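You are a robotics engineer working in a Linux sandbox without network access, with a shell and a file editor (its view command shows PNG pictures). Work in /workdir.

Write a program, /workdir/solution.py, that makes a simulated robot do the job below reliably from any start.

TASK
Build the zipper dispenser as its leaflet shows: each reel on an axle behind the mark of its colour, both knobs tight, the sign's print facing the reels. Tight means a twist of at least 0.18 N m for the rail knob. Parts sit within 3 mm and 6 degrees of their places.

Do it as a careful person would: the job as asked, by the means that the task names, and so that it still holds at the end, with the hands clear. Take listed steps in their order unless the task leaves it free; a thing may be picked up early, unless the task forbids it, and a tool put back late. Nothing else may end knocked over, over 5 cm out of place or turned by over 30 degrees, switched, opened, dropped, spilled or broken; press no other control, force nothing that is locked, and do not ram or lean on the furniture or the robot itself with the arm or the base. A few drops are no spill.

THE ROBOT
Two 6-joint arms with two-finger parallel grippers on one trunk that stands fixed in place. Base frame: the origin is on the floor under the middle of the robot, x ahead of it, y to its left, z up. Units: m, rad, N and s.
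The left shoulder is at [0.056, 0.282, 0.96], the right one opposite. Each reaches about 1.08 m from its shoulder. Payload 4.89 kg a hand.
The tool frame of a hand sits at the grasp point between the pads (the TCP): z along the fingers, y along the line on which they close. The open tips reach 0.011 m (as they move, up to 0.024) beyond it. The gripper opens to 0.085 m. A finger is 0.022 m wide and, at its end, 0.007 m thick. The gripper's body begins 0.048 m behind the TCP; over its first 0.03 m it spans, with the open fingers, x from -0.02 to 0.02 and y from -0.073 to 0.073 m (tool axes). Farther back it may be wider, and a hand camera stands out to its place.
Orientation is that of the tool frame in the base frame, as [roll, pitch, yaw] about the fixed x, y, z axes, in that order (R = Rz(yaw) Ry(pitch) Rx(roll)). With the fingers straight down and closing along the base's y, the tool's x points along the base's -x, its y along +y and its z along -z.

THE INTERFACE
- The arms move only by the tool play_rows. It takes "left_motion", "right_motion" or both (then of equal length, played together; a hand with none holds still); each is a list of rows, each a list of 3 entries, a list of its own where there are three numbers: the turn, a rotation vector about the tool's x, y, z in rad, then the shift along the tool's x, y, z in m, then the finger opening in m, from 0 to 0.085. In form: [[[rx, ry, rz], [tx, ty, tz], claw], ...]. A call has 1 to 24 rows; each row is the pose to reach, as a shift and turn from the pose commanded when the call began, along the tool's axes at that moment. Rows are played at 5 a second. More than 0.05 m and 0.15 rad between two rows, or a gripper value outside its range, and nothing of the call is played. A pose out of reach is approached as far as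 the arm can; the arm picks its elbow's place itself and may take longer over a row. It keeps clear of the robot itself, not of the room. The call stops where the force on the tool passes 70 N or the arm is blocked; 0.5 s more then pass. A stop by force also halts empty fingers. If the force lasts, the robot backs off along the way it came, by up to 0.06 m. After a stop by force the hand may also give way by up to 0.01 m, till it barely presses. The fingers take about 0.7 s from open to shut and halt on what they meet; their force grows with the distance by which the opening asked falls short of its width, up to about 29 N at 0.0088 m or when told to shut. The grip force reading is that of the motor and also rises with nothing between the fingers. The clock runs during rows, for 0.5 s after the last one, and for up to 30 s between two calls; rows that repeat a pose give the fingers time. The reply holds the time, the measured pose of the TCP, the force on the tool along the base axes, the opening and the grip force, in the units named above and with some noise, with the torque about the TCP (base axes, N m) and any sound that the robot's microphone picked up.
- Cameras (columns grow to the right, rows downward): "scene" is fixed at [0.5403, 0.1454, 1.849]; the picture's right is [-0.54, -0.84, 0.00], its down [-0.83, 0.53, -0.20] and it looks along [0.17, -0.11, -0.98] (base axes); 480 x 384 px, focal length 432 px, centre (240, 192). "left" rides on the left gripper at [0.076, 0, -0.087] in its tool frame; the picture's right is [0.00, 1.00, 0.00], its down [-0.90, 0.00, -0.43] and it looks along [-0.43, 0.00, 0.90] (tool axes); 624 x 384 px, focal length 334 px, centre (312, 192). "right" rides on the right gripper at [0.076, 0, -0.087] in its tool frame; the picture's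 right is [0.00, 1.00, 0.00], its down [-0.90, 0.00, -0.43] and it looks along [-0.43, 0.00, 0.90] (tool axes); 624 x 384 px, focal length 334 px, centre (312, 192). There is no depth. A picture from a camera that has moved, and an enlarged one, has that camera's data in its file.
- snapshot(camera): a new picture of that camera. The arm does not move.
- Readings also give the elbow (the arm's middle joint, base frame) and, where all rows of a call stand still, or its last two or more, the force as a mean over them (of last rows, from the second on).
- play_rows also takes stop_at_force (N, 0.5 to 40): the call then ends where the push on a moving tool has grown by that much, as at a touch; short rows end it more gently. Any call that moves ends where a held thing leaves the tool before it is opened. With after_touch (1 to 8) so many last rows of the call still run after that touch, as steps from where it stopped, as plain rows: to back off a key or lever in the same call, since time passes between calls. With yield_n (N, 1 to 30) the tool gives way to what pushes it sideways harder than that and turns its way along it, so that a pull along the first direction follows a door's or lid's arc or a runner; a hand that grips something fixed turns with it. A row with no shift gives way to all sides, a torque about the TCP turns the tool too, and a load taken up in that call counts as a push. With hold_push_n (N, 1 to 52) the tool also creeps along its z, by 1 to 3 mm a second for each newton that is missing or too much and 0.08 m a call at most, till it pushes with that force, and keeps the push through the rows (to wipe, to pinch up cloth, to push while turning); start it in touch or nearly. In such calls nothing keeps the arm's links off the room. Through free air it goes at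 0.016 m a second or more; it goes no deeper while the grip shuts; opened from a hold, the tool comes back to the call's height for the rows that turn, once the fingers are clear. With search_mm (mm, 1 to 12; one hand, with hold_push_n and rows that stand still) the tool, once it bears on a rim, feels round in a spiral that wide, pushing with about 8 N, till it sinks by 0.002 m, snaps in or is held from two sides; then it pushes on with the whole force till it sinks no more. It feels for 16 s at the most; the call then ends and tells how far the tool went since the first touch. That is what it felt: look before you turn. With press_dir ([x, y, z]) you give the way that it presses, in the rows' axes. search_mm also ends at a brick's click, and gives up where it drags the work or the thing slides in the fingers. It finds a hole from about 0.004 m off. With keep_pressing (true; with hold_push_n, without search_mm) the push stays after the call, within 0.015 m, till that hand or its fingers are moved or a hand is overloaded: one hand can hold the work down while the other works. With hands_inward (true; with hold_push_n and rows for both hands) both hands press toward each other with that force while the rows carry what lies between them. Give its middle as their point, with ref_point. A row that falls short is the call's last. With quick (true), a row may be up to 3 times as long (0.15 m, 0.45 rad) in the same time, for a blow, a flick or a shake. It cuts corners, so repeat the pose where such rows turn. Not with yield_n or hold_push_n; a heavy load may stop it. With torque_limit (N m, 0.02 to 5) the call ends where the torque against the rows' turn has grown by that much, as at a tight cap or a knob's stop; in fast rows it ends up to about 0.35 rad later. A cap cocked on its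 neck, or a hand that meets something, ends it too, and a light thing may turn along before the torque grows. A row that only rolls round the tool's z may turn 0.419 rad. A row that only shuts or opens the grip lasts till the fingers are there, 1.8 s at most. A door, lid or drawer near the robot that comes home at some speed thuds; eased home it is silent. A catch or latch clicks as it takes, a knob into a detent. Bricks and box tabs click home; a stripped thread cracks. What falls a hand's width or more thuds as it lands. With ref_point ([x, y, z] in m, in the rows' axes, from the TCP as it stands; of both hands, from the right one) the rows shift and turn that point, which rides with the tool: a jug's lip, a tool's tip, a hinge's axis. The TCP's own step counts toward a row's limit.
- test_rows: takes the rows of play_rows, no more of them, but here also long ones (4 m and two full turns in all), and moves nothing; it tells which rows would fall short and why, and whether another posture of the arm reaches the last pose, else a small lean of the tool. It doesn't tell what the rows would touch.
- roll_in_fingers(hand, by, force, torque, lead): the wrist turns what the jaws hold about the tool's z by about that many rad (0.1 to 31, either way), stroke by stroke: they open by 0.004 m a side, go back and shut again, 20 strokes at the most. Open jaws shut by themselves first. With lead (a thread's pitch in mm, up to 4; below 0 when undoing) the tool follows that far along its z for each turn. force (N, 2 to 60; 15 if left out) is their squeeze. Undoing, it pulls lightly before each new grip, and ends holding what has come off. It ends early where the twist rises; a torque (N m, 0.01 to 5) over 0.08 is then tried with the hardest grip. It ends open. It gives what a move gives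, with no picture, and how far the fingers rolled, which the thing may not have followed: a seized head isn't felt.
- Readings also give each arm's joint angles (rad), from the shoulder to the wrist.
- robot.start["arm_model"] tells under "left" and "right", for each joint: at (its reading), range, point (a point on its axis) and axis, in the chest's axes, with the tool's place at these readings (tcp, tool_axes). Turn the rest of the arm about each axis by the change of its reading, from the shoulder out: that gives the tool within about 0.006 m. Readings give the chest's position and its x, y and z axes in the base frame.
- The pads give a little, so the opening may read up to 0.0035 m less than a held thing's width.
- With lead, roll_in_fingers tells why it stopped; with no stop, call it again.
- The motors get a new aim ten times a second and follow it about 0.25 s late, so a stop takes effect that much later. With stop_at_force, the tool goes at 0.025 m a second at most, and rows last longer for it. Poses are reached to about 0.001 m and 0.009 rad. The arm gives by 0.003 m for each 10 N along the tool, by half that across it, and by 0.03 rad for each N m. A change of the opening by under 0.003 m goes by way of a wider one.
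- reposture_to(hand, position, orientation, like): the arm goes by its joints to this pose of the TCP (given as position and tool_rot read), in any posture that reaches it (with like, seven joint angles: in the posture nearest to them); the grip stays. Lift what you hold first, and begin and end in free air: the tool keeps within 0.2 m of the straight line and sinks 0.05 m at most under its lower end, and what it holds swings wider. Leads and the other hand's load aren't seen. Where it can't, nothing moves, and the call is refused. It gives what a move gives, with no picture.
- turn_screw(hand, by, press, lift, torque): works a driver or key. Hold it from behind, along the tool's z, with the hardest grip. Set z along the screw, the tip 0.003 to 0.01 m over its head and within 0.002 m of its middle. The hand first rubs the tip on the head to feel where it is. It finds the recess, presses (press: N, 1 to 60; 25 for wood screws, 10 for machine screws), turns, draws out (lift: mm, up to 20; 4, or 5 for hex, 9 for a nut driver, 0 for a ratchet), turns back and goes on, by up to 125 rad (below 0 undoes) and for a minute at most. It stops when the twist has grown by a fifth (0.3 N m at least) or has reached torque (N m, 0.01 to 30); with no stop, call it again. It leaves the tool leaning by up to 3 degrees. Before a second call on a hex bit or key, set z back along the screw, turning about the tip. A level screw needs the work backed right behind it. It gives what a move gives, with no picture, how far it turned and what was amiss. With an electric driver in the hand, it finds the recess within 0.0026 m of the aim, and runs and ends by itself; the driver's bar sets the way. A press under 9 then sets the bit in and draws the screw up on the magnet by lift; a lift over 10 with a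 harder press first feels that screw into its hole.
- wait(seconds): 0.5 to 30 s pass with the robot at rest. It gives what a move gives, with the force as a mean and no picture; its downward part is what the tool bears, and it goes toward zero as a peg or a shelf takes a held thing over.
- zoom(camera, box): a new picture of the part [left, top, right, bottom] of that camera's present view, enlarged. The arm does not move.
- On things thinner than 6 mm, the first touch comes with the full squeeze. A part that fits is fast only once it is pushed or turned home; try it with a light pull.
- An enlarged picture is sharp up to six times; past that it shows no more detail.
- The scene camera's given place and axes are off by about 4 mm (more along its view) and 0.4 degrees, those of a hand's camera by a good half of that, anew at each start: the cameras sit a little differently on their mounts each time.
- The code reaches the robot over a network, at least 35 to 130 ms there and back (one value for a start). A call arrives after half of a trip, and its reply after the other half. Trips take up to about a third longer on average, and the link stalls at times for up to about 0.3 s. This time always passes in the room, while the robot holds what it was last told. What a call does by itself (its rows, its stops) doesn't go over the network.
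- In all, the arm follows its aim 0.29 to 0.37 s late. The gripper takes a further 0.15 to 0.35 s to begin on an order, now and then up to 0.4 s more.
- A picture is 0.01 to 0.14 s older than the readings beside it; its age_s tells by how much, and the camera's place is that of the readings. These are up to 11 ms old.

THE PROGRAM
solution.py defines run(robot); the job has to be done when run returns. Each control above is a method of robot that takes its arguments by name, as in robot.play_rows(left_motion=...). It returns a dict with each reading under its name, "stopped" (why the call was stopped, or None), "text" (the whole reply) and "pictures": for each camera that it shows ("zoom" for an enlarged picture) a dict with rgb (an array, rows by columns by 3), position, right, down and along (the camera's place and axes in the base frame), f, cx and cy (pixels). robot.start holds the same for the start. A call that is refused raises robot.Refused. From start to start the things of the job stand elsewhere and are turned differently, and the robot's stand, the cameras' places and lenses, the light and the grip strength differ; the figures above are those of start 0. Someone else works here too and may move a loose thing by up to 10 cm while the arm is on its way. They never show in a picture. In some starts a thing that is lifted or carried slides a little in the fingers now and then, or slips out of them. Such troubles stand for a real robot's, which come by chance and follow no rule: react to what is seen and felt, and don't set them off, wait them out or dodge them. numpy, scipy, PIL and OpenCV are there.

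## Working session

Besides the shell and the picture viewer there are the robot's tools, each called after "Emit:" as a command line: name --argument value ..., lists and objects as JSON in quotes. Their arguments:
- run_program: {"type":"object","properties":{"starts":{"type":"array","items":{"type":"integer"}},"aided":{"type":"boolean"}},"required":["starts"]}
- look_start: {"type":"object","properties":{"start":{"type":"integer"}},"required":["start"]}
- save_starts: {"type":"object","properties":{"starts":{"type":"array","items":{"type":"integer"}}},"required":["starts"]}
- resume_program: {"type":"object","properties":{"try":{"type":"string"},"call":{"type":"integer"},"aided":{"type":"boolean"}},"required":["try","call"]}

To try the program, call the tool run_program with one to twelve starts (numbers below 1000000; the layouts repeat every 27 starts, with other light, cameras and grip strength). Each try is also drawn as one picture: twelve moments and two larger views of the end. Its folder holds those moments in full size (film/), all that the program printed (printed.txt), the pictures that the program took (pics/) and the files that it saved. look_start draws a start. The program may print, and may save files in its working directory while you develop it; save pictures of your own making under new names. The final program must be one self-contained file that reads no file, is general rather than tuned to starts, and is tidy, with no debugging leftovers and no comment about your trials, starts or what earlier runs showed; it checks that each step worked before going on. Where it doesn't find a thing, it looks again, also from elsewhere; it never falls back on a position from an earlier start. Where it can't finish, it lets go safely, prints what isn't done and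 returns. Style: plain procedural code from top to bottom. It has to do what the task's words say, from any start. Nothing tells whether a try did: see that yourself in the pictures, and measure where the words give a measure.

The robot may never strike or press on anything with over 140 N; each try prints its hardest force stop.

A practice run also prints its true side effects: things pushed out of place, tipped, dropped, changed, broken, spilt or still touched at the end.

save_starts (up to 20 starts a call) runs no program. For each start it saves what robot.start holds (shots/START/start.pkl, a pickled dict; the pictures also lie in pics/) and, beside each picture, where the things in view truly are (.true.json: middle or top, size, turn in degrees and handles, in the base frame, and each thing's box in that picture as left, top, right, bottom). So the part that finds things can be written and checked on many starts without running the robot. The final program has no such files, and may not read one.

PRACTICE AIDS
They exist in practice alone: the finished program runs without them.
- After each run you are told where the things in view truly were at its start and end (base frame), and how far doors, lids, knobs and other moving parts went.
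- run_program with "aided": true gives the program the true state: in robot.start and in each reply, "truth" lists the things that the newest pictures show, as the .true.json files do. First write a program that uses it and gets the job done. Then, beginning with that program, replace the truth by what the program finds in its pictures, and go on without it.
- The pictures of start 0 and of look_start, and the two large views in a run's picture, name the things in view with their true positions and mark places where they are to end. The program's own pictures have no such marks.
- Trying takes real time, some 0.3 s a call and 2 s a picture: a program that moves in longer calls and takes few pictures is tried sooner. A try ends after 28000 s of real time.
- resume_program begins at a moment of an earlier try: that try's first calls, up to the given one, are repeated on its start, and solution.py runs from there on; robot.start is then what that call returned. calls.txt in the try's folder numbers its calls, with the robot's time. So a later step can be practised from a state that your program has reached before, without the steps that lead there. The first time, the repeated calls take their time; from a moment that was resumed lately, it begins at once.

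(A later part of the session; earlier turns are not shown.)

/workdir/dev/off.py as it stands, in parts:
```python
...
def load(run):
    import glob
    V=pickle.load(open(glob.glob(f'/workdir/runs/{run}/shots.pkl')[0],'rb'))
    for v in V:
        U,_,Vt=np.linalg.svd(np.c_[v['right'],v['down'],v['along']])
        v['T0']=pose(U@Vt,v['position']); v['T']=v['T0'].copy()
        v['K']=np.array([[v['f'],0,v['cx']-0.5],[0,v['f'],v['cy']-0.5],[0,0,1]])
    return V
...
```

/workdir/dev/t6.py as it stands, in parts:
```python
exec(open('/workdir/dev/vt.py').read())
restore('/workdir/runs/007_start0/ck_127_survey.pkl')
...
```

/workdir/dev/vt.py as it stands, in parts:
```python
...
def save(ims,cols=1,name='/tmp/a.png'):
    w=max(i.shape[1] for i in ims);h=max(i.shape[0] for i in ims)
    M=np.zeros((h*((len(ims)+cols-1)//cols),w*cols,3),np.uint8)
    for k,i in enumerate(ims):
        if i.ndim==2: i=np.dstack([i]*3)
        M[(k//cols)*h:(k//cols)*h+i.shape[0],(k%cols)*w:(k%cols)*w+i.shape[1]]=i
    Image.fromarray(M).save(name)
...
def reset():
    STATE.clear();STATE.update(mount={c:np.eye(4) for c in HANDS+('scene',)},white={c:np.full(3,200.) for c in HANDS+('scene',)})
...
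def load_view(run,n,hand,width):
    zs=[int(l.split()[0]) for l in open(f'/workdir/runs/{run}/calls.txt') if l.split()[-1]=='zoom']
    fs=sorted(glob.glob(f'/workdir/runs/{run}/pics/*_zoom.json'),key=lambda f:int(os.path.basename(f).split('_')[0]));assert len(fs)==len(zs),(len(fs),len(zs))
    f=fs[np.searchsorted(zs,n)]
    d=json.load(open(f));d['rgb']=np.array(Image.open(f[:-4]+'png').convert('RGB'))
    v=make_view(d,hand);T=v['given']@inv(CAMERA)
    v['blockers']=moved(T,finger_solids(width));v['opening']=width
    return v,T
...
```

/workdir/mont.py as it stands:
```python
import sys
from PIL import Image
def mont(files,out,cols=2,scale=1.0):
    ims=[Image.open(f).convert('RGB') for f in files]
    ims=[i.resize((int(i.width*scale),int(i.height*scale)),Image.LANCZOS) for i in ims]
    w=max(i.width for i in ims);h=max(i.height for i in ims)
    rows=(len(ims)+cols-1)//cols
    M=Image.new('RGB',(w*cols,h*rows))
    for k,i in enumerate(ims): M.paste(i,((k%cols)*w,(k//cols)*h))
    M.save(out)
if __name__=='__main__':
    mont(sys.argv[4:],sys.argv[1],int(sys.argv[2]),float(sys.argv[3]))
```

```bash
cd /workdir && python3 - <<'E'
import pickle,json,glob,numpy as np
np.set_printoptions(precision=3,suppress=True,linewidth=200)
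c,s_=np.cos(np.pi/4),np.sin(np.pi/4)
for s in (20,47,24,22,23,25,26):
    d=pickle.load(open(f'shots/{s}/start.pkl','rb'))
    t=json.load(open(f'shots/{s}/pics/000_scene.true.json'))
    t=t if isinstance(t,list) else t.get('things',t)
    print(s,'L',d['left_joint angles'],d['left_elbow'],'R',d['right_joint angles'],d['right_elbow'])
    if s==47: continue
    for x in t:
        p=np.array(x['centre'])
        if s in (20,24): p=np.array([c*p[0]+s_*p[1],-s_*p[0]+c*p[1],p[2]])
        if s in(20,24) or 'upright' in x['name'] or 'rail' in x['name'] or 'sign' in x['name']: print('    ',x['name'],p,x['yaw']-45*(s in(20,24)),x['tilt'])
print(d['arm_model']['left'])
E
python3 mont.py /tmp/m.png 2 1.0 shots/{20,24}/pics/000_{left,right}.png; python3 mont.py /tmp/m2.png 2 2.0 shots/{26,25}/pics/000_scene.png
```

```text
20 L [-1.543, -0.222, 0.0, 2.121, 1.899, 1.571, -1.543] [0.0627, 0.3252, 1.3725] R [0.494, 0.38, 0.0, 1.412, 1.792, 1.571, 0.492] [0.1956, -0.3377, 1.3548]
     slotted upright [ 0.828 -0.49   0.781] -83.0 0
     slotted upright [ 0.802 -0.346  0.792] -90.0 0
     slotted upright [ 0.971 -0.356  0.781] -221.0 0
     slotted upright [ 0.703 -0.556  0.752] 103.0 90
     slotted upright [ 0.718 -0.475  0.79 ] -10.0 0
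     reel axle [0.653 0.258 0.767] -180.0 90
     black zipper tape reel [0.745 0.148 0.791] -180.0 90
     reel axle [0.653 0.168 0.767] -180.0 90
     pink zipper tape reel [0.862 0.268 0.791] -180.0 90
     reel axle [ 0.647 -0.292  0.767] -180.0 90
     teal zipper tape reel [0.745 0.268 0.791] -180.0 90
     reel axle [ 0.648 -0.382  0.767] -180.0 90
     yellow zipper tape reel [0.862 0.148 0.791] -180.0 90
     guide rail [ 0.618 -0.112  0.752] -100.0 2
     header sign [ 0.894 -0.346  0.828] -90.0 3
     rail knob [0.654 0.103 0.759] -90.0 0
47 L [-1.539, -0.284, 0.0, 2.0, 1.716, 1.571, -1.541] [0.0654, 0.3007, 1.3652] R [0.581, 0.482, 0.0, 1.279, 1.761, 1.571, 0.583] [0.2208, -0.3054, 1.3382]
24 L [-1.637, -0.232, 0.0, 2.072, 1.84, 1.571, -1.637] [0.0737, 0.3225, 1.3747] R [0.67, 0.368, 0.0, 1.504, 1.873, 1.571, 0.67] [0.1777, -0.3193, 1.3596]
     slotted upright [ 0.609 -0.265  0.781] -166.0 0
     slotted upright [ 0.99  -0.376  0.781] 77.0 0
     slotted upright [ 0.95  -0.285  0.781] -179.0 0
     slotted upright [ 0.962 -0.203  0.758] -52.0 83
     slotted upright [ 0.735 -0.567  0.765] -173.0 90
     reel axle [0.653 0.258 0.767] -180.0 90
     black zipper tape reel [0.745 0.148 0.791] -180.0 90
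     reel axle [0.653 0.168 0.767] -180.0 90
     pink zipper tape reel [0.862 0.268 0.791] -180.0 90
     reel axle [ 0.647 -0.292  0.767] -180.0 90
     teal zipper tape reel [0.745 0.268 0.791] -180.0 90
     reel axle [ 0.648 -0.382  0.767] -180.0 90
     yellow zipper tape reel [0.862 0.148 0.791] -180.0 90
     guide rail [ 0.657 -0.077  0.756] -90.0 0
     header sign [ 0.894 -0.346  0.828] -90.0 3
     rail knob [0.654 0.103 0.759] -90.0 0
22 L [-0.134, 0.314, 0.0, 1.524, 1.84, 1.571, -0.134] [0.1915, 0.4311, 1.3629] R [0.08, 0.283, 0.0, 1.569, 1.85, 1.571, 0.08] [0.178, -0.4045, 1.3682]
     slotted upright [ 0.773 -0.354  0.781] -26.0 0
     slotted upright [ 0.65 -0.3   0.79] 37.0 0
     slotted upright [ 0.969 -0.185  0.781] -108.0 0
     slotted upright [0.606 0.053 0.781] 31.0 0
     slotted upright [ 0.839 -0.407  0.752] -118.0 90
     guide rail [0.657 0.073 0.756] -90.0 0
     header sign [ 0.894 -0.197  0.828] -90.0 3
     rail knob [0.654 0.253 0.759] -90.0 0
23 L [0.024, -0.003, 0.0, 1.719, 1.717, 1.571, 0.023] [0.058, 0.4115, 1.3842] R [0.162, -0.003, 0.0, 1.695, 1.693, 1.571, 0.162] [0.0569, -0.4138, 1.3855]
     slotted upright [ 0.896 -0.317  0.79 ] 75.0 0
     slotted upright [ 0.975 -0.199  0.781] 169.0 0
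     slotted upright [ 0.802 -0.262  0.792] -90.0 0
     slotted upright [ 0.803 -0.356  0.781] 159.0 0
     slotted upright [ 0.677 -0.405  0.765] -3.0 90
     guide rail [0.657 0.073 0.756] -90.0 0
     header sign [ 0.894 -0.197  0.828] -90.0 3
     rail knob [0.654 0.253 0.759] -90.0 0
25 L [-0.035, 0.03, 0.0, 1.808, 1.838, 1.571, -0.035] [0.0726, 0.4143, 1.3836] R [-0.031, 0.159, 0.0, 1.529, 1.688, 1.571, -0.031] [0.1264, -0.4154, 1.38]
     slotted upright [ 0.872 -0.145  0.774] 90.0 73
     slotted upright [ 0.977 -0.084  0.752] -157.0 90
     slotted upright [ 0.645 -0.375  0.79 ] -172.0 0
     slotted upright [ 0.972 -0.247  0.781] -158.0 0
     slotted upright [ 0.81  -0.461  0.765] 12.0 90
     guide rail [0.657 0.023 0.756] -90.0 0
     header sign [ 0.896 -0.247  0.828] -90.0 6
     rail knob [0.654 0.203 0.759] -90.0 0
26 L [-0.04, 0.157, 0.0, 1.789, 1.946, 1.571, -0.042] [0.1262, 0.4156, 1.378] R [0.272, 0.119, 0.0, 1.625, 1.744, 1.571, 0.272] [0.1091, -0.3997, 1.3825]
     slotted upright [ 0.664 -0.296  0.79 ] 33.0 0
     slotted upright [ 0.94  -0.282  0.781] -151.0 0
     slotted upright [ 0.86  -0.268  0.786] -180.0 35
     slotted upright [0.634 0.122 0.79 ] -81.0 0
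     slotted upright [ 0.806 -0.321  0.79 ] 90.0 0
     guide rail [ 0.593 -0.161  0.747] -89.0 0
     header sign [ 0.897 -0.197  0.828] -90.0 6
     rail knob [0.654 0.253 0.759] -90.0 0
{'at': [-0.04084, 0.15638, 0.0, 1.78861, 1.94534, 1.57045, -0.04119], 'range': [[-2.96706, 2.96706], [-1.65806, 1.95477], [0.0, 0.0], [0.03491, 2.86234], [-1.15192, 4.76475], [-2.96706, 2.96706], [-3.05433, 3.05433]], 'point': [[0.06, 0.42, 0.0], [0.0656, 0.2821, 0.0], [0.0656, 0.2821, 0.0], [0.1264, 0.4157, 0.4198], [0.491, 0.4306, 0.2765], [0.4962, 0.3037, 0.2765], [0.5961, 0.3078, 0.1765]], 'axis': [[0.0, 0.0, -1.0], [-0.0409, 0.9992, 0.0], [0.0, 0.0, 0.0], [-0.0409, 0.9992, 0.0], [0.0409, -0.9992, 0.0], [0.9992, 0.0409, 0.0002], [-0.0002, 0.0003, 1.0]], 'slides': [False, False, False, False, False, False, False], 'tcp': [0.5961, 0.3077, 0.0345], 'tool_axes': [[-1.0, 0.0002, -0.0002], [0.0002, 1.0, -0.0003], [0.0002, -0.0003, -1.0]]}
```

View /tmp/m.png

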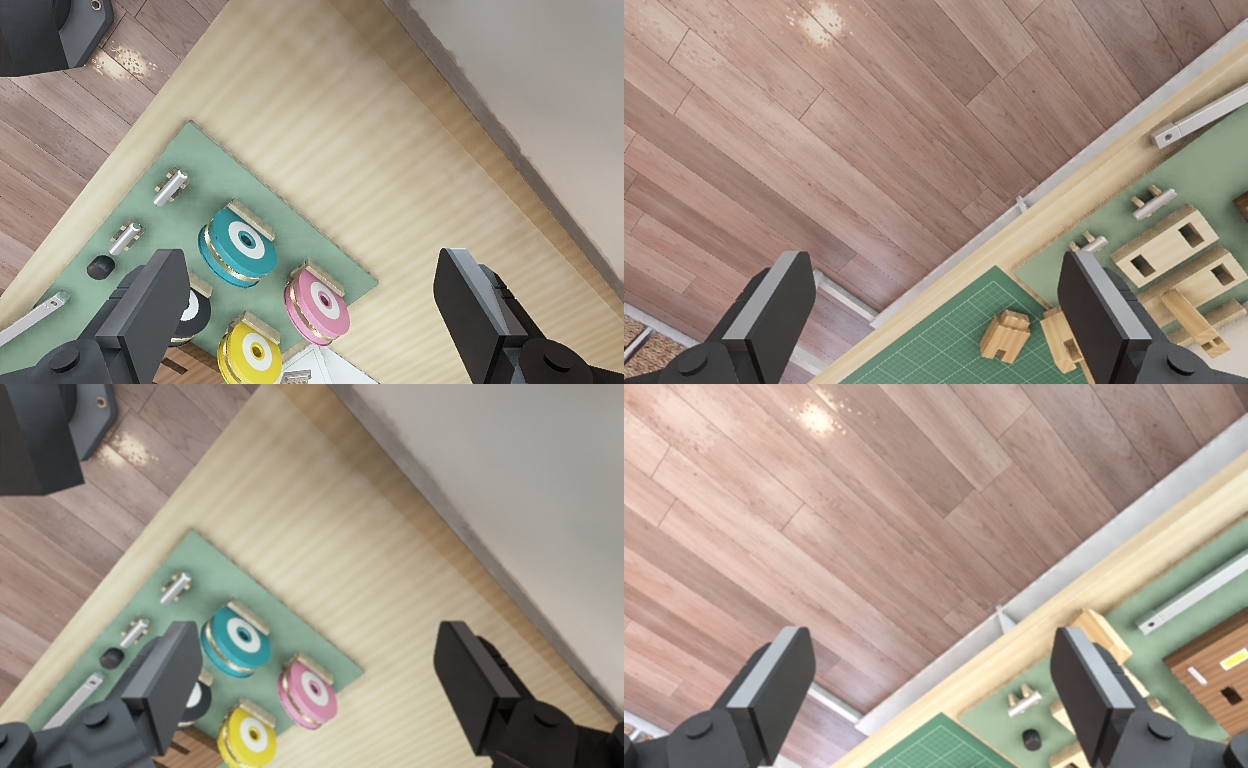

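View /tmp/m2.png

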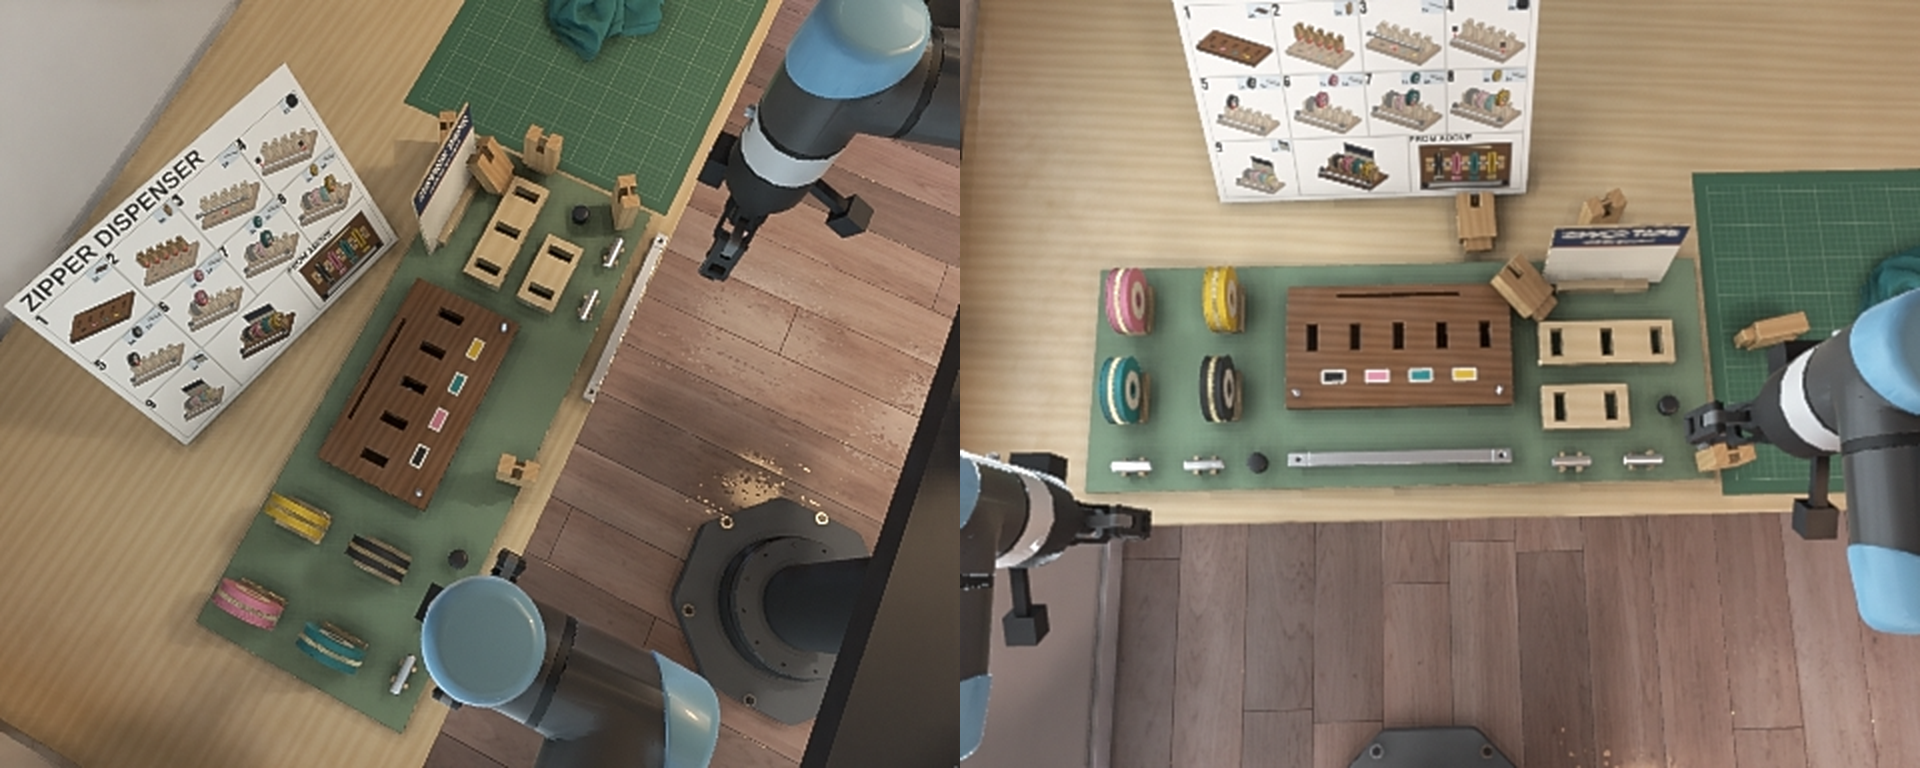

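```bash
cd /workdir && cp -r src bak/src_1335 && cat dev/ed.py dev/vt.py && sed -n 40,75p src/p1_shapes.py && grep -n "PARKED" src/*.py | cut -c1-150 && ls runs/030_start17/pics | wc -l && ls runs/030_start17/pics | head -8 && cat runs/030_start17/pics/$(ls runs/030_start17/pics | grep json | sed -n 5p) && python3 - <<'E'
import re
L=open('/workdir/runs/030_start17/calls.txt').read().split('\n')
print(''.join({'t':'t','p':'p','s':'S','z':'Z','r':'R'}[l.split()[-1][0]]+(f'\n{l.split()[0]} {l.split()[1]}: ' if int(l.split()[0])%150==0 else '') for l in L if l.strip())[:1500])
E
```

```text
class F:
    def __init__(s,name): s.name='/workdir/src/'+name; s.t=open(s.name).read()
    def rep(s,a,b):
        assert s.t.count(a)==1,(a,s.t.count(a)); s.t=s.t.replace(a,b); s.save()
    def fn(s,name,text):
        "replace a whole top-level function"
        a=s.t.index('def '+name+'('); b=s.t.find('\n\n\n',a); b=len(s.t) if b<0 else b
        s.t=s.t[:a]+text.strip('\n')+(s.t[b:] or '\n'); s.save()
    def save(s): open(s.name,'w').write(s.t)
p1,p2,p3,p4,p5,p6=[F(n) for n in ('p1_shapes.py','p2_vision.py','p3_motion.py','p4_survey.py','p5_grasp.py','p6_task.py')]
import sys,pickle,time,glob,os
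os.environ['OMP_NUM_THREADS']='1'
for f in sorted(glob.glob('/workdir/src/p*.py')): exec(compile(open(f).read(),f,'exec'))
from PIL import Image
np.set_printoptions(precision=2,suppress=True,linewidth=200)
def save(ims,cols=1,name='/tmp/a.png'):
    w=max(i.shape[1] for i in ims);h=max(i.shape[0] for i in ims)
    M=np.zeros((h*((len(ims)+cols-1)//cols),w*cols,3),np.uint8)
    for k,i in enumerate(ims):
        if i.ndim==2: i=np.dstack([i]*3)
        M[(k//cols)*h:(k//cols)*h+i.shape[0],(k%cols)*w:(k%cols)*w+i.shape[1]]=i
    Image.fromarray(M).save(name)
def hcol(H):
    im=cv2.applyColorMap(np.clip((np.nan_to_num(H,nan=0.72)-0.72)*1750,0,255).astype(np.uint8),cv2.COLORMAP_TURBO)[::-1,::-1,::-1].copy()
    return im
def ccol(C): return np.clip(C*220,0,255).astype(np.uint8)[::-1,::-1].copy()
def reset():
    STATE.clear();STATE.update(mount={c:np.eye(4) for c in HANDS+('scene',)},white={c:np.full(3,200.) for c in HANDS+('scene',)})
def draw(view,parts,others=(),k=1):
    im=cv2.resize(view['rgb'],None,fx=k,fy=k,interpolation=cv2.INTER_CUBIC)
    for part in parts:
        pts,miss,_,pix,found=match_edges(part,view,1.2*MM,others)
        ok=(found>0.3)&(np.abs(miss)<np.hypot(0.7*pix,0.35*MM))
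        for p,o in zip((project(view,pts)+0.5)*k-0.5,ok): cv2.circle(im,tuple(int(round(x*16)) for x in p),16,(0,255,0) if o else (255,0,0),-1,cv2.LINE_AA,4)
    return im
exec(open('/workdir/dev/tail_common.py').read())
import json
def load_view(run,n,hand,width):
    zs=[int(l.split()[0]) for l in open(f'/workdir/runs/{run}/calls.txt') if l.split()[-1]=='zoom']
    fs=sorted(glob.glob(f'/workdir/runs/{run}/pics/*_zoom.json'),key=lambda f:int(os.path.basename(f).split('_')[0]));assert len(fs)==len(zs),(len(fs),len(zs))
    f=fs[np.searchsorted(zs,n)]
    d=json.load(open(f));d['rgb']=np.array(Image.open(f[:-4]+'png').convert('RGB'))
    v=make_view(d,hand);T=v['given']@inv(CAMERA)
    v['blockers']=moved(T,finger_solids(width));v['opening']=width
    return v,T
def set_tool(hand,T,width):
    STATE['readings'].update({hand+'_position':T[:3,3],hand+'_tool_rot':Rotation.from_matrix(T[:3,:3]).as_euler('xyz'),hand+'_grip_width':width})
    return Rotation.from_matrix(T[..., :3, :3]).as_rotvec()


def inv(T):
    return np.linalg.inv(T)


def unit(v):
    v = np.asarray(v, float)
    return v / (np.linalg.norm(v, axis=-1, keepdims=True) + 1e-12)


def place(T, points):
    """Points (n x 3) as seen outside the frame or stack of frames T."""
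    return np.asarray(points) @ np.swapaxes(T[..., :3, :3], -1, -2) + T[..., None, :3, 3]


def spot(T, point):
    return T[..., :3, :3] @ np.asarray(point, float) + T[..., :3, 3]


def frame(z, x, at=(0, 0, 0)):
    """The frame with this z axis whose x axis lies nearest to x."""
    z = unit(z)
    y = unit(np.cross(z, np.asarray(x, float) + [1e-6, 2e-6, 3e-6]))
    return pose(np.c_[np.cross(y, z), y, z], at)


def nudged(T, step, about):
    """T shifted by step[:3] and turned by step[3:] about a point."""
    return shift(about + step[:3]) @ turn(step[3:]) @ shift(-about) @ T


def distance(A, B):
    return np.linalg.norm(A[..., :3, 3] - B[..., :3, 3], axis=-1)

src/p3_motion.py:10:PARKED = {"left": shift((0.4, 0.3, 1.12)) @ DOWN, "right": shift((0.4, -0.42, 1.12)) @ DOWN}
src/p3_motion.py:288:    if poses is None and other(hand) not in STATE["held"] and goal is not PARKED[hand]:
src/p3_motion.py:302:    return distance(tool(hand), PARKED[hand]) < 0.01 and angle(tool(hand), PARKED[hand]) < 0.1
src/p3_motion.py:306:    if not is_parked(hand) and not travel(hand, PARKED[hand]):
src/p3_motion.py:354:    beside = beside or [PARKED[other(hand)]]
src/p4_survey.py:71:            clearance(hand, poses_at(x), 0, field, [PARKED[other(hand)]]) >= GAPS[-1])]
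src/p5_grasp.py:88:                hand, poses, min(width + extra, WIDEST), field, [PARKED[other(hand)]], spare=0.012))
1090
000_left.json
000_left.png
000_right.json
000_right.png
000_scene.json
000_scene.png
003_zoom.json
003_zoom.png
{"position": [0.7464, 0.1683, 1.0597], "right": [0.9565, -0.1303, 0.261], "down": [-0.2782, -0.6769, 0.6814], "along": [0.0879, -0.7244, -0.6837], "f": 507.0, "cx": 311.8, "cy": 291.3, "age_s": 0.038}tpZtpZtpZtppZtpZtpZtptpZtpZtpZtppZtpZtpZtppptpStpStpStpStpStpStpStpStpStpStpStpStpStpStpStpStpStpStpStpStpStpStpStpStpStpStpStpStpStpStpStpStpStpStpSt
150 153.7: pStpStpStpStpStpptpStpStpStpStppStpppStpStpStpStpStpStpStpStpStpStpppStppStpStpStpStpStpStpStpStpStpStpStpStpStpStpStpStptpZtppZptpZppppZtpZtpppptpZtp
300 381.6: ZtppppZtptpZpppppptppptpStpStpStpStpStpStpStpStpStpStpStpStpStpStpStpStpStpStpStpStpStpStpStpStpStpStpStpStpStpStpStpStpStpStpStpStpStpStpStpStpptpStp
450 535.3: StpStpStpStpStpStpStpStpStpStpStpStpStppStpStppStpStpStpStpStpStpStpStpStpStpStpStpStpStpStpStpStptpZtpZtpptpZppppZtpZppZtpZppppppZZtptpZtpZptpZppppZt
600 740.5: ppZppZtpZppppppZZtptpZtpZptppZppppZtpZppZtpZppppppppZZtptpZtpZptpZppppZtppZppZtppZppppppZZtpptpZtpZptpZppppZtppZppZtpZppppppZZtptpZtppZtpZtpZtpZtppZpt
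750 1059.7: ppppppptptpZtppZtpZtpppptpStpStpStpStpStpStpStpStpStpStpStpStpStpStpStpStpStpStpStpStpStpStpStpStpStpStpStpStpStpStpStpStpStpStpStpStpStpStpStpStpptpS
900 1228.0: tpStpStpStpStpStpStpStpStpStpStpStpStpStppStpStppStpStpStpStpStpStpStpStpStpStpStpStpStpStpStpStpStptpZtpZtpZtpZtpZtpZtpZtpZptpppppppptptpZtpZtpZtpppt
1050 1511.3: pStpStpStpStpStpStpStpStpStpStpStpStpStpStpStpStpStpStpStpStpStpStpStpStpStpStpStpStpStpStpStpStpStpStpStpStpStpStpStpStpptpStpStpStpStppStpppStpStpSt
1200 1645.2: pStpStpStpStpStpStppStpStppStpStpStpStpStpStpStpStpStpStpStpStpStpStpStpStptpZtpZtpZtpZtpZptpppppppptptpZtpZtpZtppptpStpStpStpStpStpStpStpStpStpStpStp
1350 1917.6: StpStpStpStpStpStpStpStpStpStpStpS
```

```bash
cd /workdir && cat > /tmp/a.py <<'E'
exec(open('/workdir/dev/vt.py').read())
reset()
run='030_start17'
zs=[int(l.split()[0]) for l in open(f'/workdir/runs/{run}/calls.txt') if l.split()[-1]=='zoom']
print([z for z in zs if 270<z<340 or 715<z<780 or 990<z<1050])
ims=[]
for z in [z for z in zs if 715<z<780]+[z for z in zs if 990<z<1050]:
    v,T=load_view(run,z,'left',0.0);im=v['rgb'].copy();cv2.putText(im,str(z),(5,25),0,0.9,(255,255,0),2);ims.append(cv2.resize(im,None,fx=0.6,fy=0.6));print(z,T[:3,3])
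save(ims,4)
E
python3 /tmp/a.py; sed -n 284,335p runs/030_start17/calls.txt | tr '\n' ';'
```

```text
[274, 278, 282, 287, 290, 298, 301, 307, 312, 718, 725, 726, 731, 735, 738, 741, 744, 748, 762, 766, 769, 1003, 1006, 1009, 1012, 1015, 1018, 1021, 1024, 1039, 1042, 1045]
718 [ 0.8 -0.   0.9]
725 [ 0.8 -0.   0.9]
726 [ 0.7 -0.1  0.9]
731 [ 0.6 -0.   1. ]
735 [ 0.8 -0.1  0.9]
738 [0.6 0.1 1. ]
741 [ 0.9 -0.2  1. ]
744 [ 1.  -0.3  1. ]
748 [ 0.9 -0.   1. ]
762 [ 0.6 -0.1  1. ]
766 [0.6 0.1 1. ]
769 [ 0.7 -0.1  0.9]
1003 [ 0.6 -0.   1. ]
1006 [0.6 0.1 1. ]
1009 [ 0.9 -0.2  1. ]
1012 [ 0.9 -0.3  1. ]
1015 [ 0.9 -0.   1. ]
1018 [ 0.9 -0.1  1. ]
1021 [ 1.  -0.3  1. ]
1024 [ 0.8 -0.2  0.9]
1039 [ 0.6 -0.1  1. ]
1042 [0.6 0.1 1. ]
1045 [ 0.7 -0.1  0.9]
284 336.1 s play_rows;285 338.0 s play_rows;286 340.6 s play_rows;287 340.6 s zoom;288 342.2 s test_rows;289 347.1 s play_rows;290 347.2 s zoom;291 356.0 s test_rows;292 361.1 s play_rows;293 366.2 s play_rows;294 371.3 s play_rows;295 373.4 s play_rows;296 373.9 s test_rows;297 377.4 s play_rows;298 377.4 s zoom;299 378.9 s test_rows;300 381.6 s play_rows;301 381.7 s zoom;302 384.0 s test_rows;303 389.1 s play_rows;304 394.2 s play_rows;305 399.3 s play_rows;306 400.4 s play_rows;307 400.5 s zoom;308 404.2 s test_rows;309 409.3 s play_rows;310 409.6 s test_rows;311 411.3 s play_rows;312 411.4 s zoom;313 412.5 s play_rows;314 414.6 s play_rows;315 419.7 s play_rows;316 421.8 s play_rows;317 423.4 s play_rows;318 425.8 s play_rows;319 426.0 s test_rows;320 429.7 s play_rows;321 431.6 s play_rows;322 432.9 s play_rows;323 433.2 s test_rows;324 438.3 s play_rows;325 438.4 s snapshot;326 438.6 s test_rows;327 440.3 s play_rows;328 440.4 s snapshot;329 440.6 s test_rows;330 442.3 s play_rows;331 442.3 s snapshot;332 442.6 s test_rows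;333 444.3 s play_rows;334 444.3 s snapshot;335 444.6 s test_rows;
```

View /tmp/a.png

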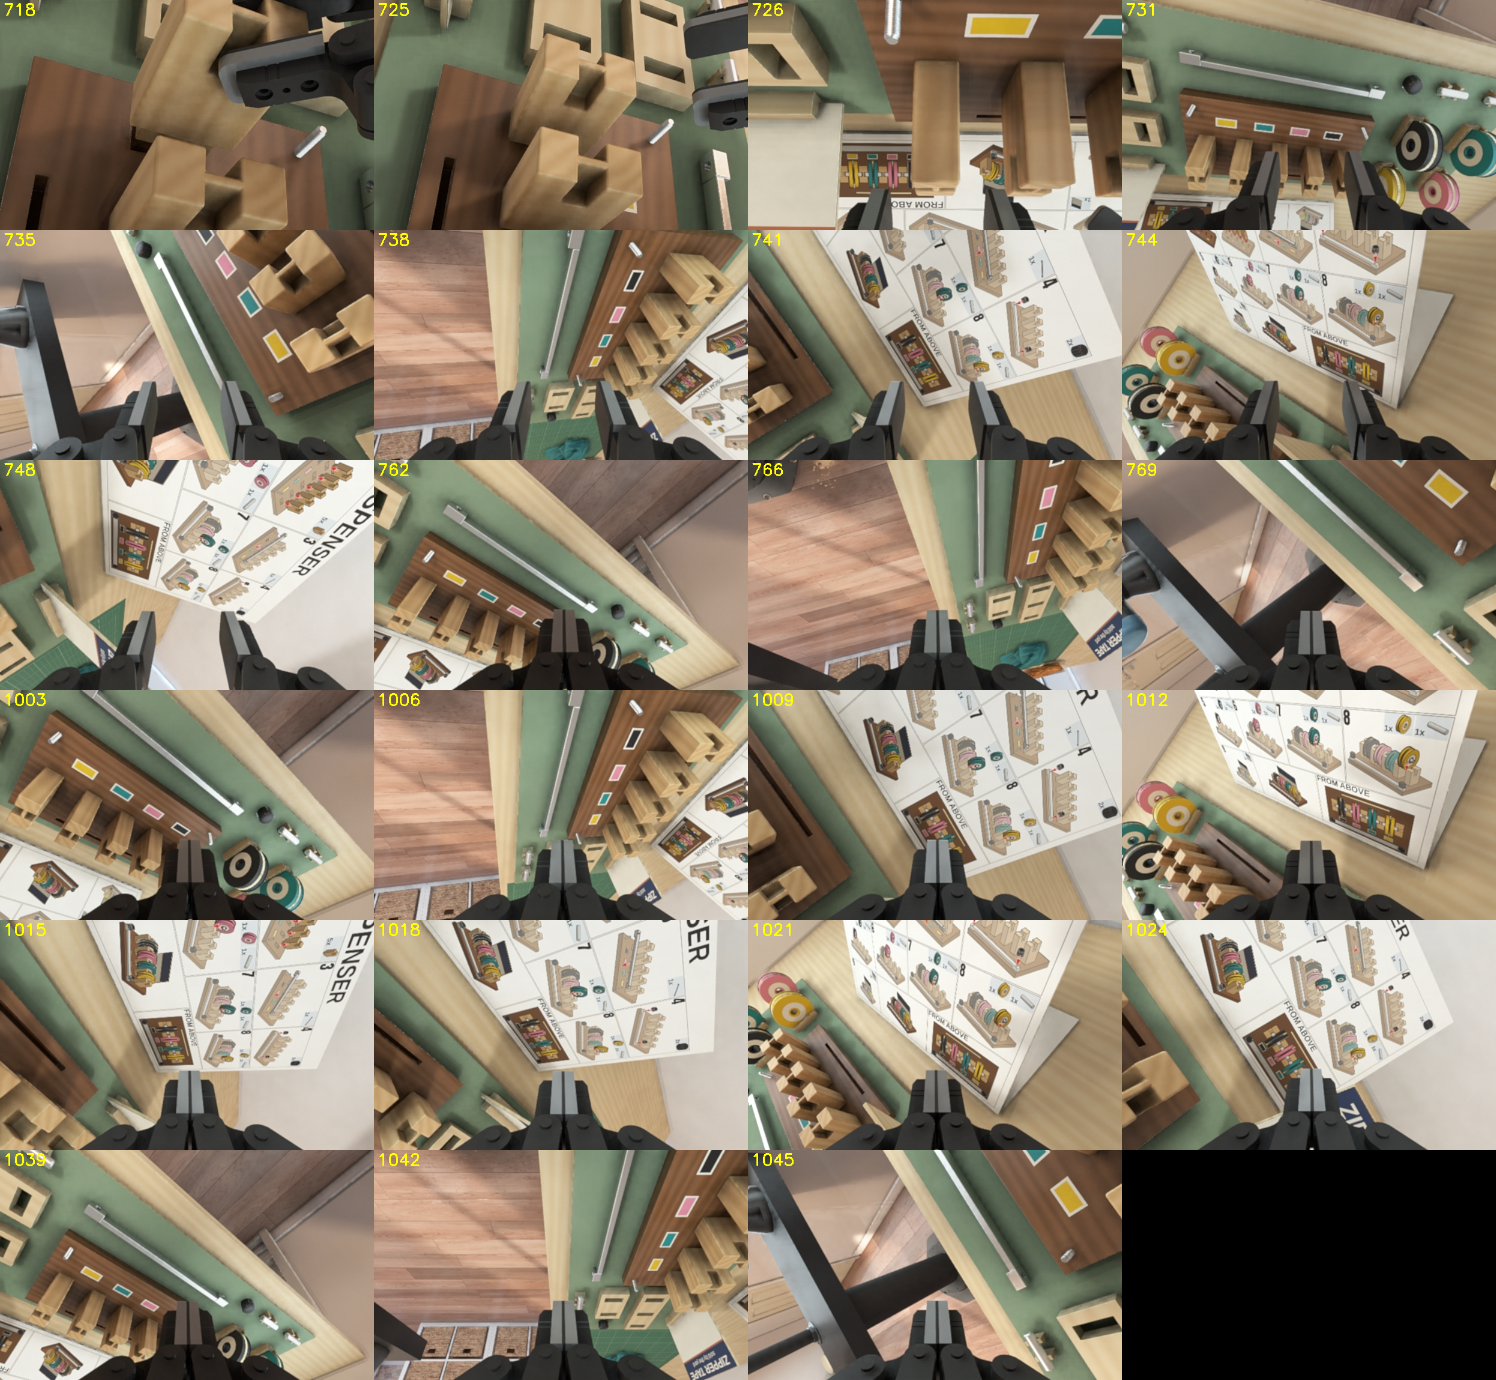

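```bash
cd /workdir && python3 - <<'E'
import json,glob
for s in sorted(int(x.split('/')[1]) for x in glob.glob('shots/*')):
    t=json.load(open(f'shots/{s}/pics/000_scene.true.json'))
    t=t if isinstance(t,list) else t.get('things',t)
    print(s,[(x['centre'],x['size'],x['yaw'],x['tilt'],x['foot_top_z']) for x in t if x['name']=='guide rail'])
E
cat > /tmp/a.py <<'E'
exec(open('/workdir/dev/vt.py').read())
reset()
run='030_start17'
ims=[]
for z in [3,9,274,278,282,287,290,298,301,307,312,731]:
    v,T=load_view(run,z,'left',0.0);im=v['rgb'].copy();cv2.putText(im,str(z),(5,25),0,0.9,(255,255,0),2);ims.append(cv2.resize(im,None,fx=0.8,fy=0.8));print(z,T[:3,3]*1000,T[:3,2])
save(ims,3)
E
python3 /tmp/a.py; grep -n -A12 '"rail": {' src/p1_shapes.py; grep -n "RAIL\|STUD" src/p1_shapes.py
```

```text
0 [([0.657, 0.073, 0.756], [0.28, 0.016, 0.014], -90.0, 0, [0.749, 0.763])]
1 [([0.707, -0.027, 0.756], [0.28, 0.016, 0.014], -90.0, 0, [0.749, 0.763])]
2 [([0.635, 0.072, 0.756], [0.28, 0.016, 0.014], 88.0, 0, [0.749, 0.763])]
3 [([0.657, 0.073, 0.756], [0.28, 0.016, 0.014], -90.0, 0, [0.749, 0.763])]
4 [([0.657, -0.027, 0.756], [0.28, 0.016, 0.014], -90.0, 0, [0.749, 0.763])]
5 [([0.657, 0.073, 0.756], [0.28, 0.016, 0.014], -90.0, 0, [0.749, 0.763])]
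6 [([0.657, 0.073, 0.756], [0.28, 0.016, 0.014], -90.0, 0, [0.749, 0.763])]
7 [([0.657, -0.027, 0.756], [0.28, 0.016, 0.014], -90.0, 0, [0.749, 0.763])]
8 [([0.602, -0.083, 0.747], [0.28, 0.016, 0.014], 93.0, 0, [0.74, 0.754])]
9 [([0.657, 0.073, 0.756], [0.28, 0.016, 0.014], -90.0, 0, [0.749, 0.763])]
10 [([0.657, 0.073, 0.756], [0.28, 0.016, 0.014], -90.0, 0, [0.749, 0.763])]
11 [([0.683, 0.063, 0.756], [0.28, 0.016, 0.014], 93.0, 0, [0.749, 0.763])]
17 [([0.657, -0.027, 0.756], [0.28, 0.016, 0.014], -90.0, 0, [0.749, 0.763])]
20 [([0.516, 0.358, 0.752], [0.28, 0.016, 0.014], -55.0, 2, [0.74, 0.764])]
22 [([0.657, 0.073, 0.756], [0.28, 0.016, 0.014], -90.0, 0, [0.749, 0.763])]
23 [([0.657, 0.073, 0.756], [0.28, 0.016, 0.014], -90.0, 0, [0.749, 0.763])]
24 [([0.519, 0.41, 0.756], [0.28, 0.016, 0.014], -45.0, 0, [0.749, 0.763])]
25 [([0.657, 0.023, 0.756], [0.28, 0.016, 0.014], -90.0, 0, [0.749, 0.763])]
26 [([0.593, -0.161, 0.747], [0.28, 0.016, 0.014], -89.0, 0, [0.74, 0.754])]
47 [([0.516, 0.358, 0.752], [0.28, 0.016, 0.014], -55.0, 2, [0.74, 0.764])]
3 [ 693.9  -20.2 1009.9] [ 0.4 -0.  -0.9]
9 [ 728.8    1.8 1005.1] [ 0.3 -0.1 -0.9]
274 [584.4  29.  949.2] [ 0.2 -0.1 -1. ]
278 [680.8  70.6 924. ] [-0.6 -0.2 -0.8]
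282 [607.5  26.2 867.7] [-0. -0. -1.]
287 [608.1  25.4 831.5] [ 0. -0. -1.]
290 [ 653.1 -112.9  837.7] [-0.2  0.9 -0.2]
298 [756.4 -25.9 875.1] [-0. -0. -1.]
301 [612.1 -42.2 874.3] [ 1.   0.2 -0.2]
307 [ 786.  -164.7  891.7] [-0.3  0.9 -0.3]
312 [753.5 -24.7 900. ] [ 0.1 -0.1 -1. ]
731 [625.3 -32.4 979.3] [ 0.2  0.1 -1. ]
240:    "rail": {
241-        "solids": [box((-8, 8), (-118, 118), (6, 14)), box((-8, 8), (116, 140), (0, 14)),
242-                   box((-8, 8), (-140, -116), (0, 14))],
243-        "edges": np.vstack([edge((8, 0, 14), (8, 115, 14), EX, EZ, 0.5, 4),
244-                            edge((8, 0, 6), (8, 115, 6), EX, -EZ, 0.5, 6)]
245-                           + [offset(part, (0, y, 0)) for y in (128, -128) for part in (
246-                               block(8, 12, (0, 14), 0.5, 3.5),
247-                               circle(4, 14, 1, 16), circle(4, 0, -1, 16))]),
248-        "same": HALF_TURNS, "round": False},
249-    "knob": {
250-        "solids": [cylinder(9.5, (0, 20)), cylinder(12.2, (0, 17))],
251-        "edges": np.vstack([circle(12.7, 20, 1, 48, 3.5), circle(12, 0, -1, 48, 0.1),
252-                            circle(3.3, 0, -1, 24), flanks(12.7, (4, 16), 8)]),
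211:STUDS = [(-65, 128, 0), (-65, -128, 0)]
212:RAIL_MIDDLE, SIGN_SLOT = (-65, 0, 0), (67, 0, 0)
213:BASE_HEIGHT, STUD_HEIGHT, RAIL_HEIGHT, AXLE_HEIGHT, SLOT_DEPTH = 22, 24, 14, 50, 14
222:        + [cylinder(3, (0, STUD_HEIGHT), x, y) for x, y, _ in STUDS],
```

View /tmp/a.png

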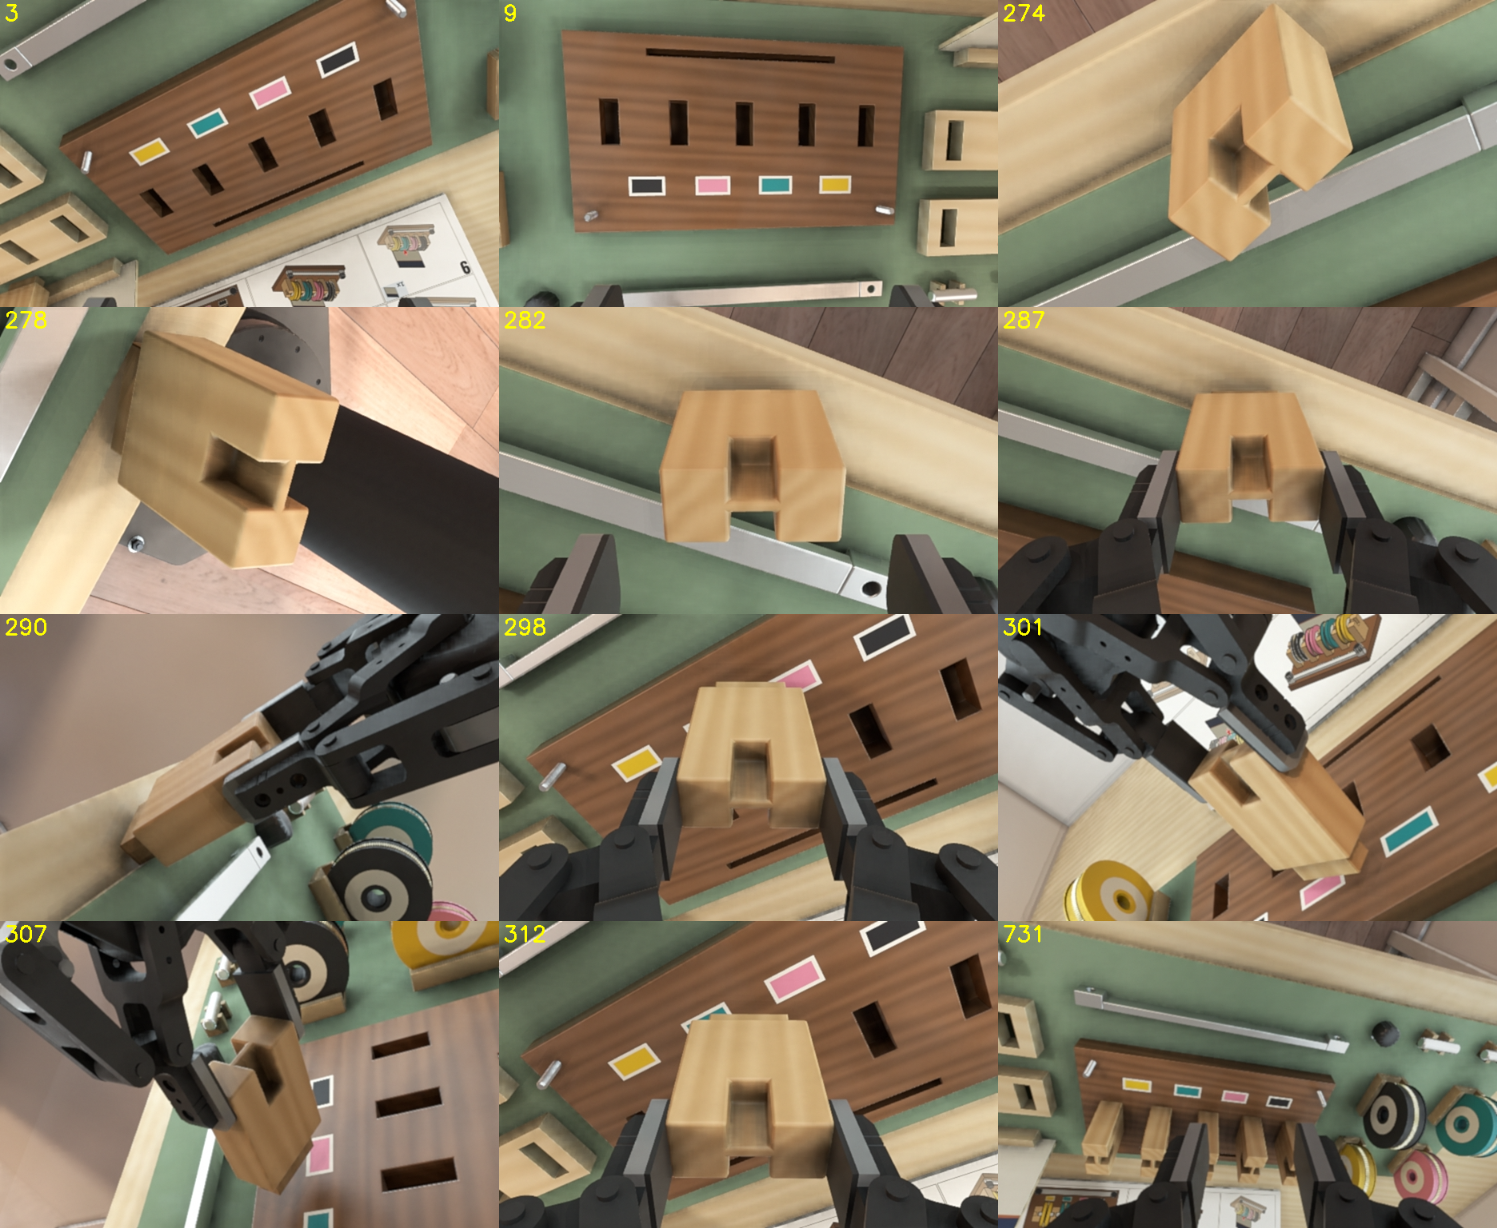

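```bash
cd /workdir && cat > /tmp/a.py <<'E'
exec(open('/workdir/dev/vt.py').read())
reset()
run='030_start17'
ims=[]
for z,box in [(298,(0,0,200,130)),(307,(130,220,330,384)),(312,(0,0,200,130))]:
    v,T=load_view(run,z,'left',0.0);im=v['rgb'][box[1]:box[3],box[0]:box[2]].copy();im=cv2.resize(im,None,fx=2.4,fy=2.4,interpolation=cv2.INTER_CUBIC);cv2.putText(im,str(z),(5,25),0,0.9,(255,255,0),2);ims.append(im)
fs=sorted(glob.glob(f'/workdir/runs/{run}/pics/*.json'),key=lambda f:int(os.path.basename(f).split('_')[0]))
sel=[]
for f in fs:
    d=json.load(open(f));p=np.array(d['position'])
    if 'zoom' not in f and np.linalg.norm(p[:2]-(0.66,-0.03))<0.06: sel.append(f)
print([os.path.basename(f) for f in sel])
for f in sel[:6]:
    im=cv2.resize(np.array(Image.open(f[:-4]+'png').convert('RGB')),None,fx=0.77,fy=0.77);cv2.putText(im,os.path.basename(f),(5,25),0,0.9,(255,255,0),2);ims.append(im)
save(ims,3)
E
python3 /tmp/a.py; ls runs/030_start17/film
```

```text
00_0s.png
01_58s.png
02_127s.png
03_202s.png
04_356s.png
05_548s.png
06_849s.png
07_1059s.png
08_1308s.png
09_1618s.png
10_2127s.png
11_2555s.pngTraceback (most recent call last):
  File "/tmp/a.py", line 6, in <module>
    v,T=load_view(run,z,'left',0.0);im=v['rgb'][box[1]:box[3],box[0]:box[2]].copy();im=cv2.resize(im,None,fx=2.4,fy=2.4,interpolation=cv2.INTER_CUBIC);cv2.putText(im,str(z),(5,25),0,0.9,(255,255,0),2);ims.append(im)
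        ~~~~~~~~~^^^^^^^^^^^^^^^^^^
  File "<string>", line 34, in load_view
  File "/workdir/src/p1_shapes.py", line 313, in finger_solids
    solids += [box((-11, 11), (s * w, s * (w + 7)), (t - 38, t)),
               ~~~^^^^^^^^^^^^^^^^^^^^^^^^^^^^^^^^^^^^^^^^^^^^^^
TypeError: 'tuple' object is not callable
```

View /tmp/a.png

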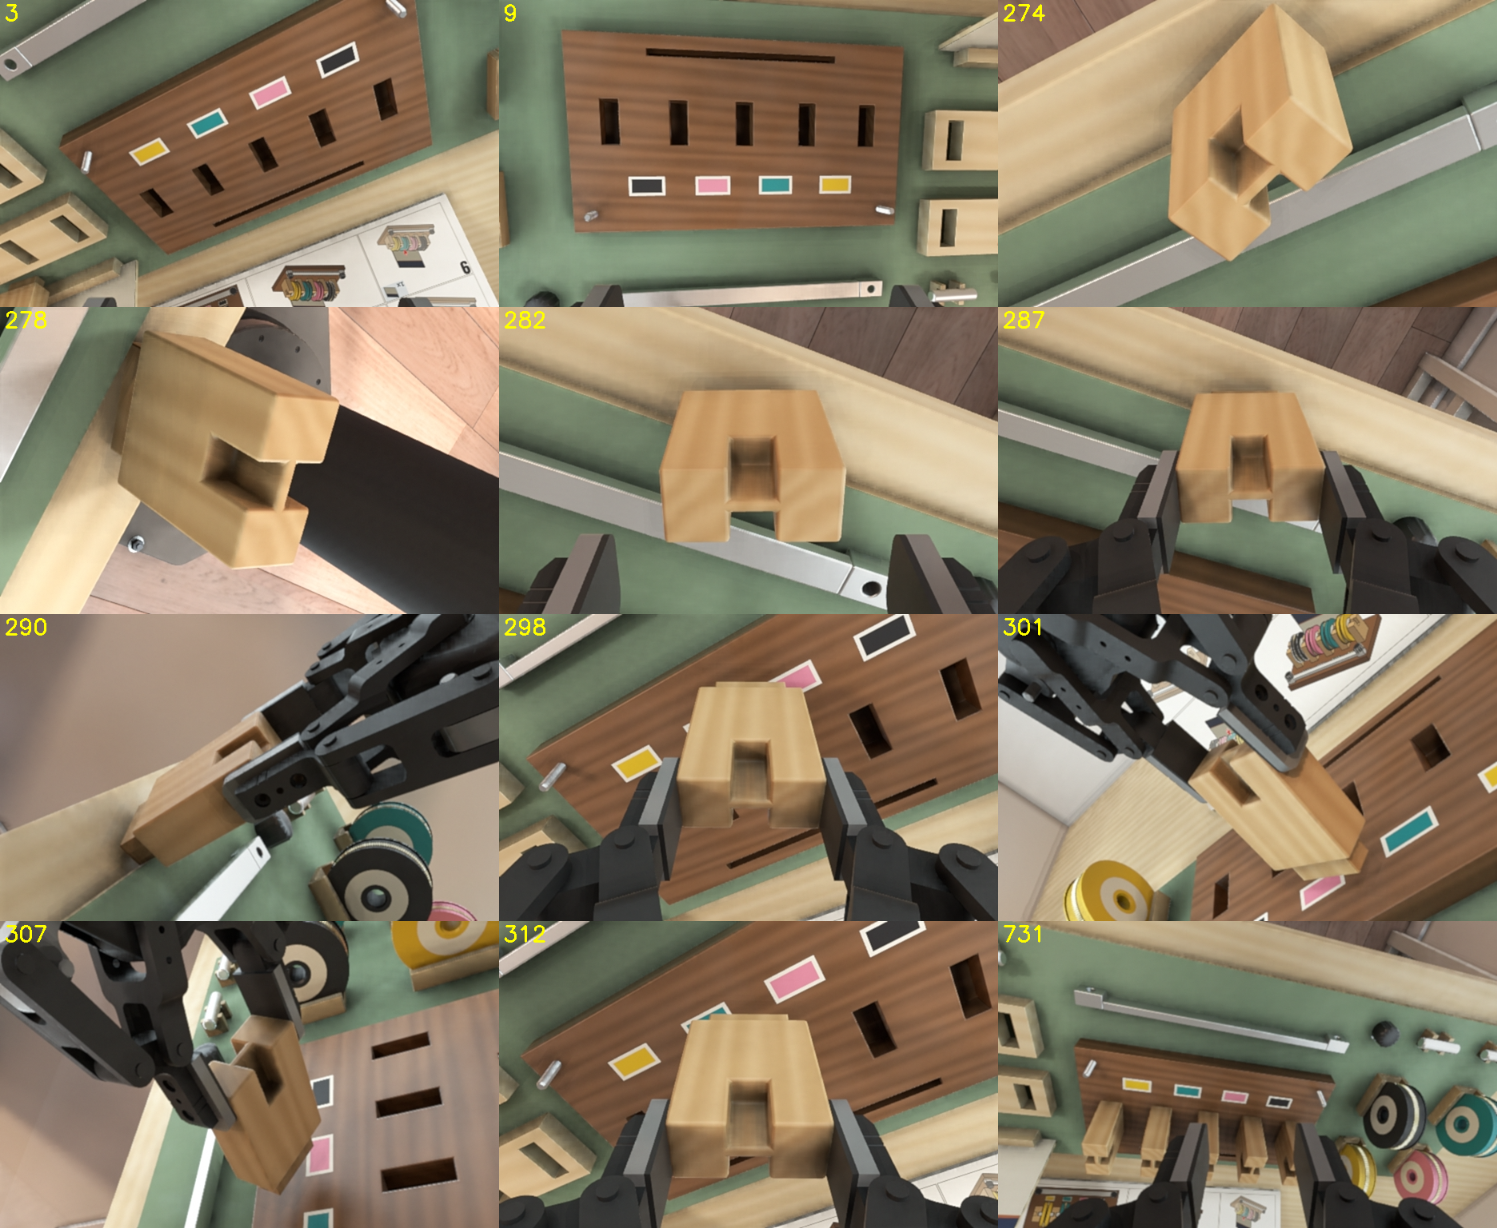

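```bash
cd /workdir && sed -i 's/z,box in/z,bx in/; s/box\[/bx[/g' /tmp/a.py && python3 /tmp/a.py
```

```text
['176_right.json', '196_left.json', '473_right.json', '492_left.json', '941_right.json', '959_left.json', '1221_right.json', '1239_left.json', '1491_right.json', '1509_left.json', '1775_right.json', '1793_left.json']
```

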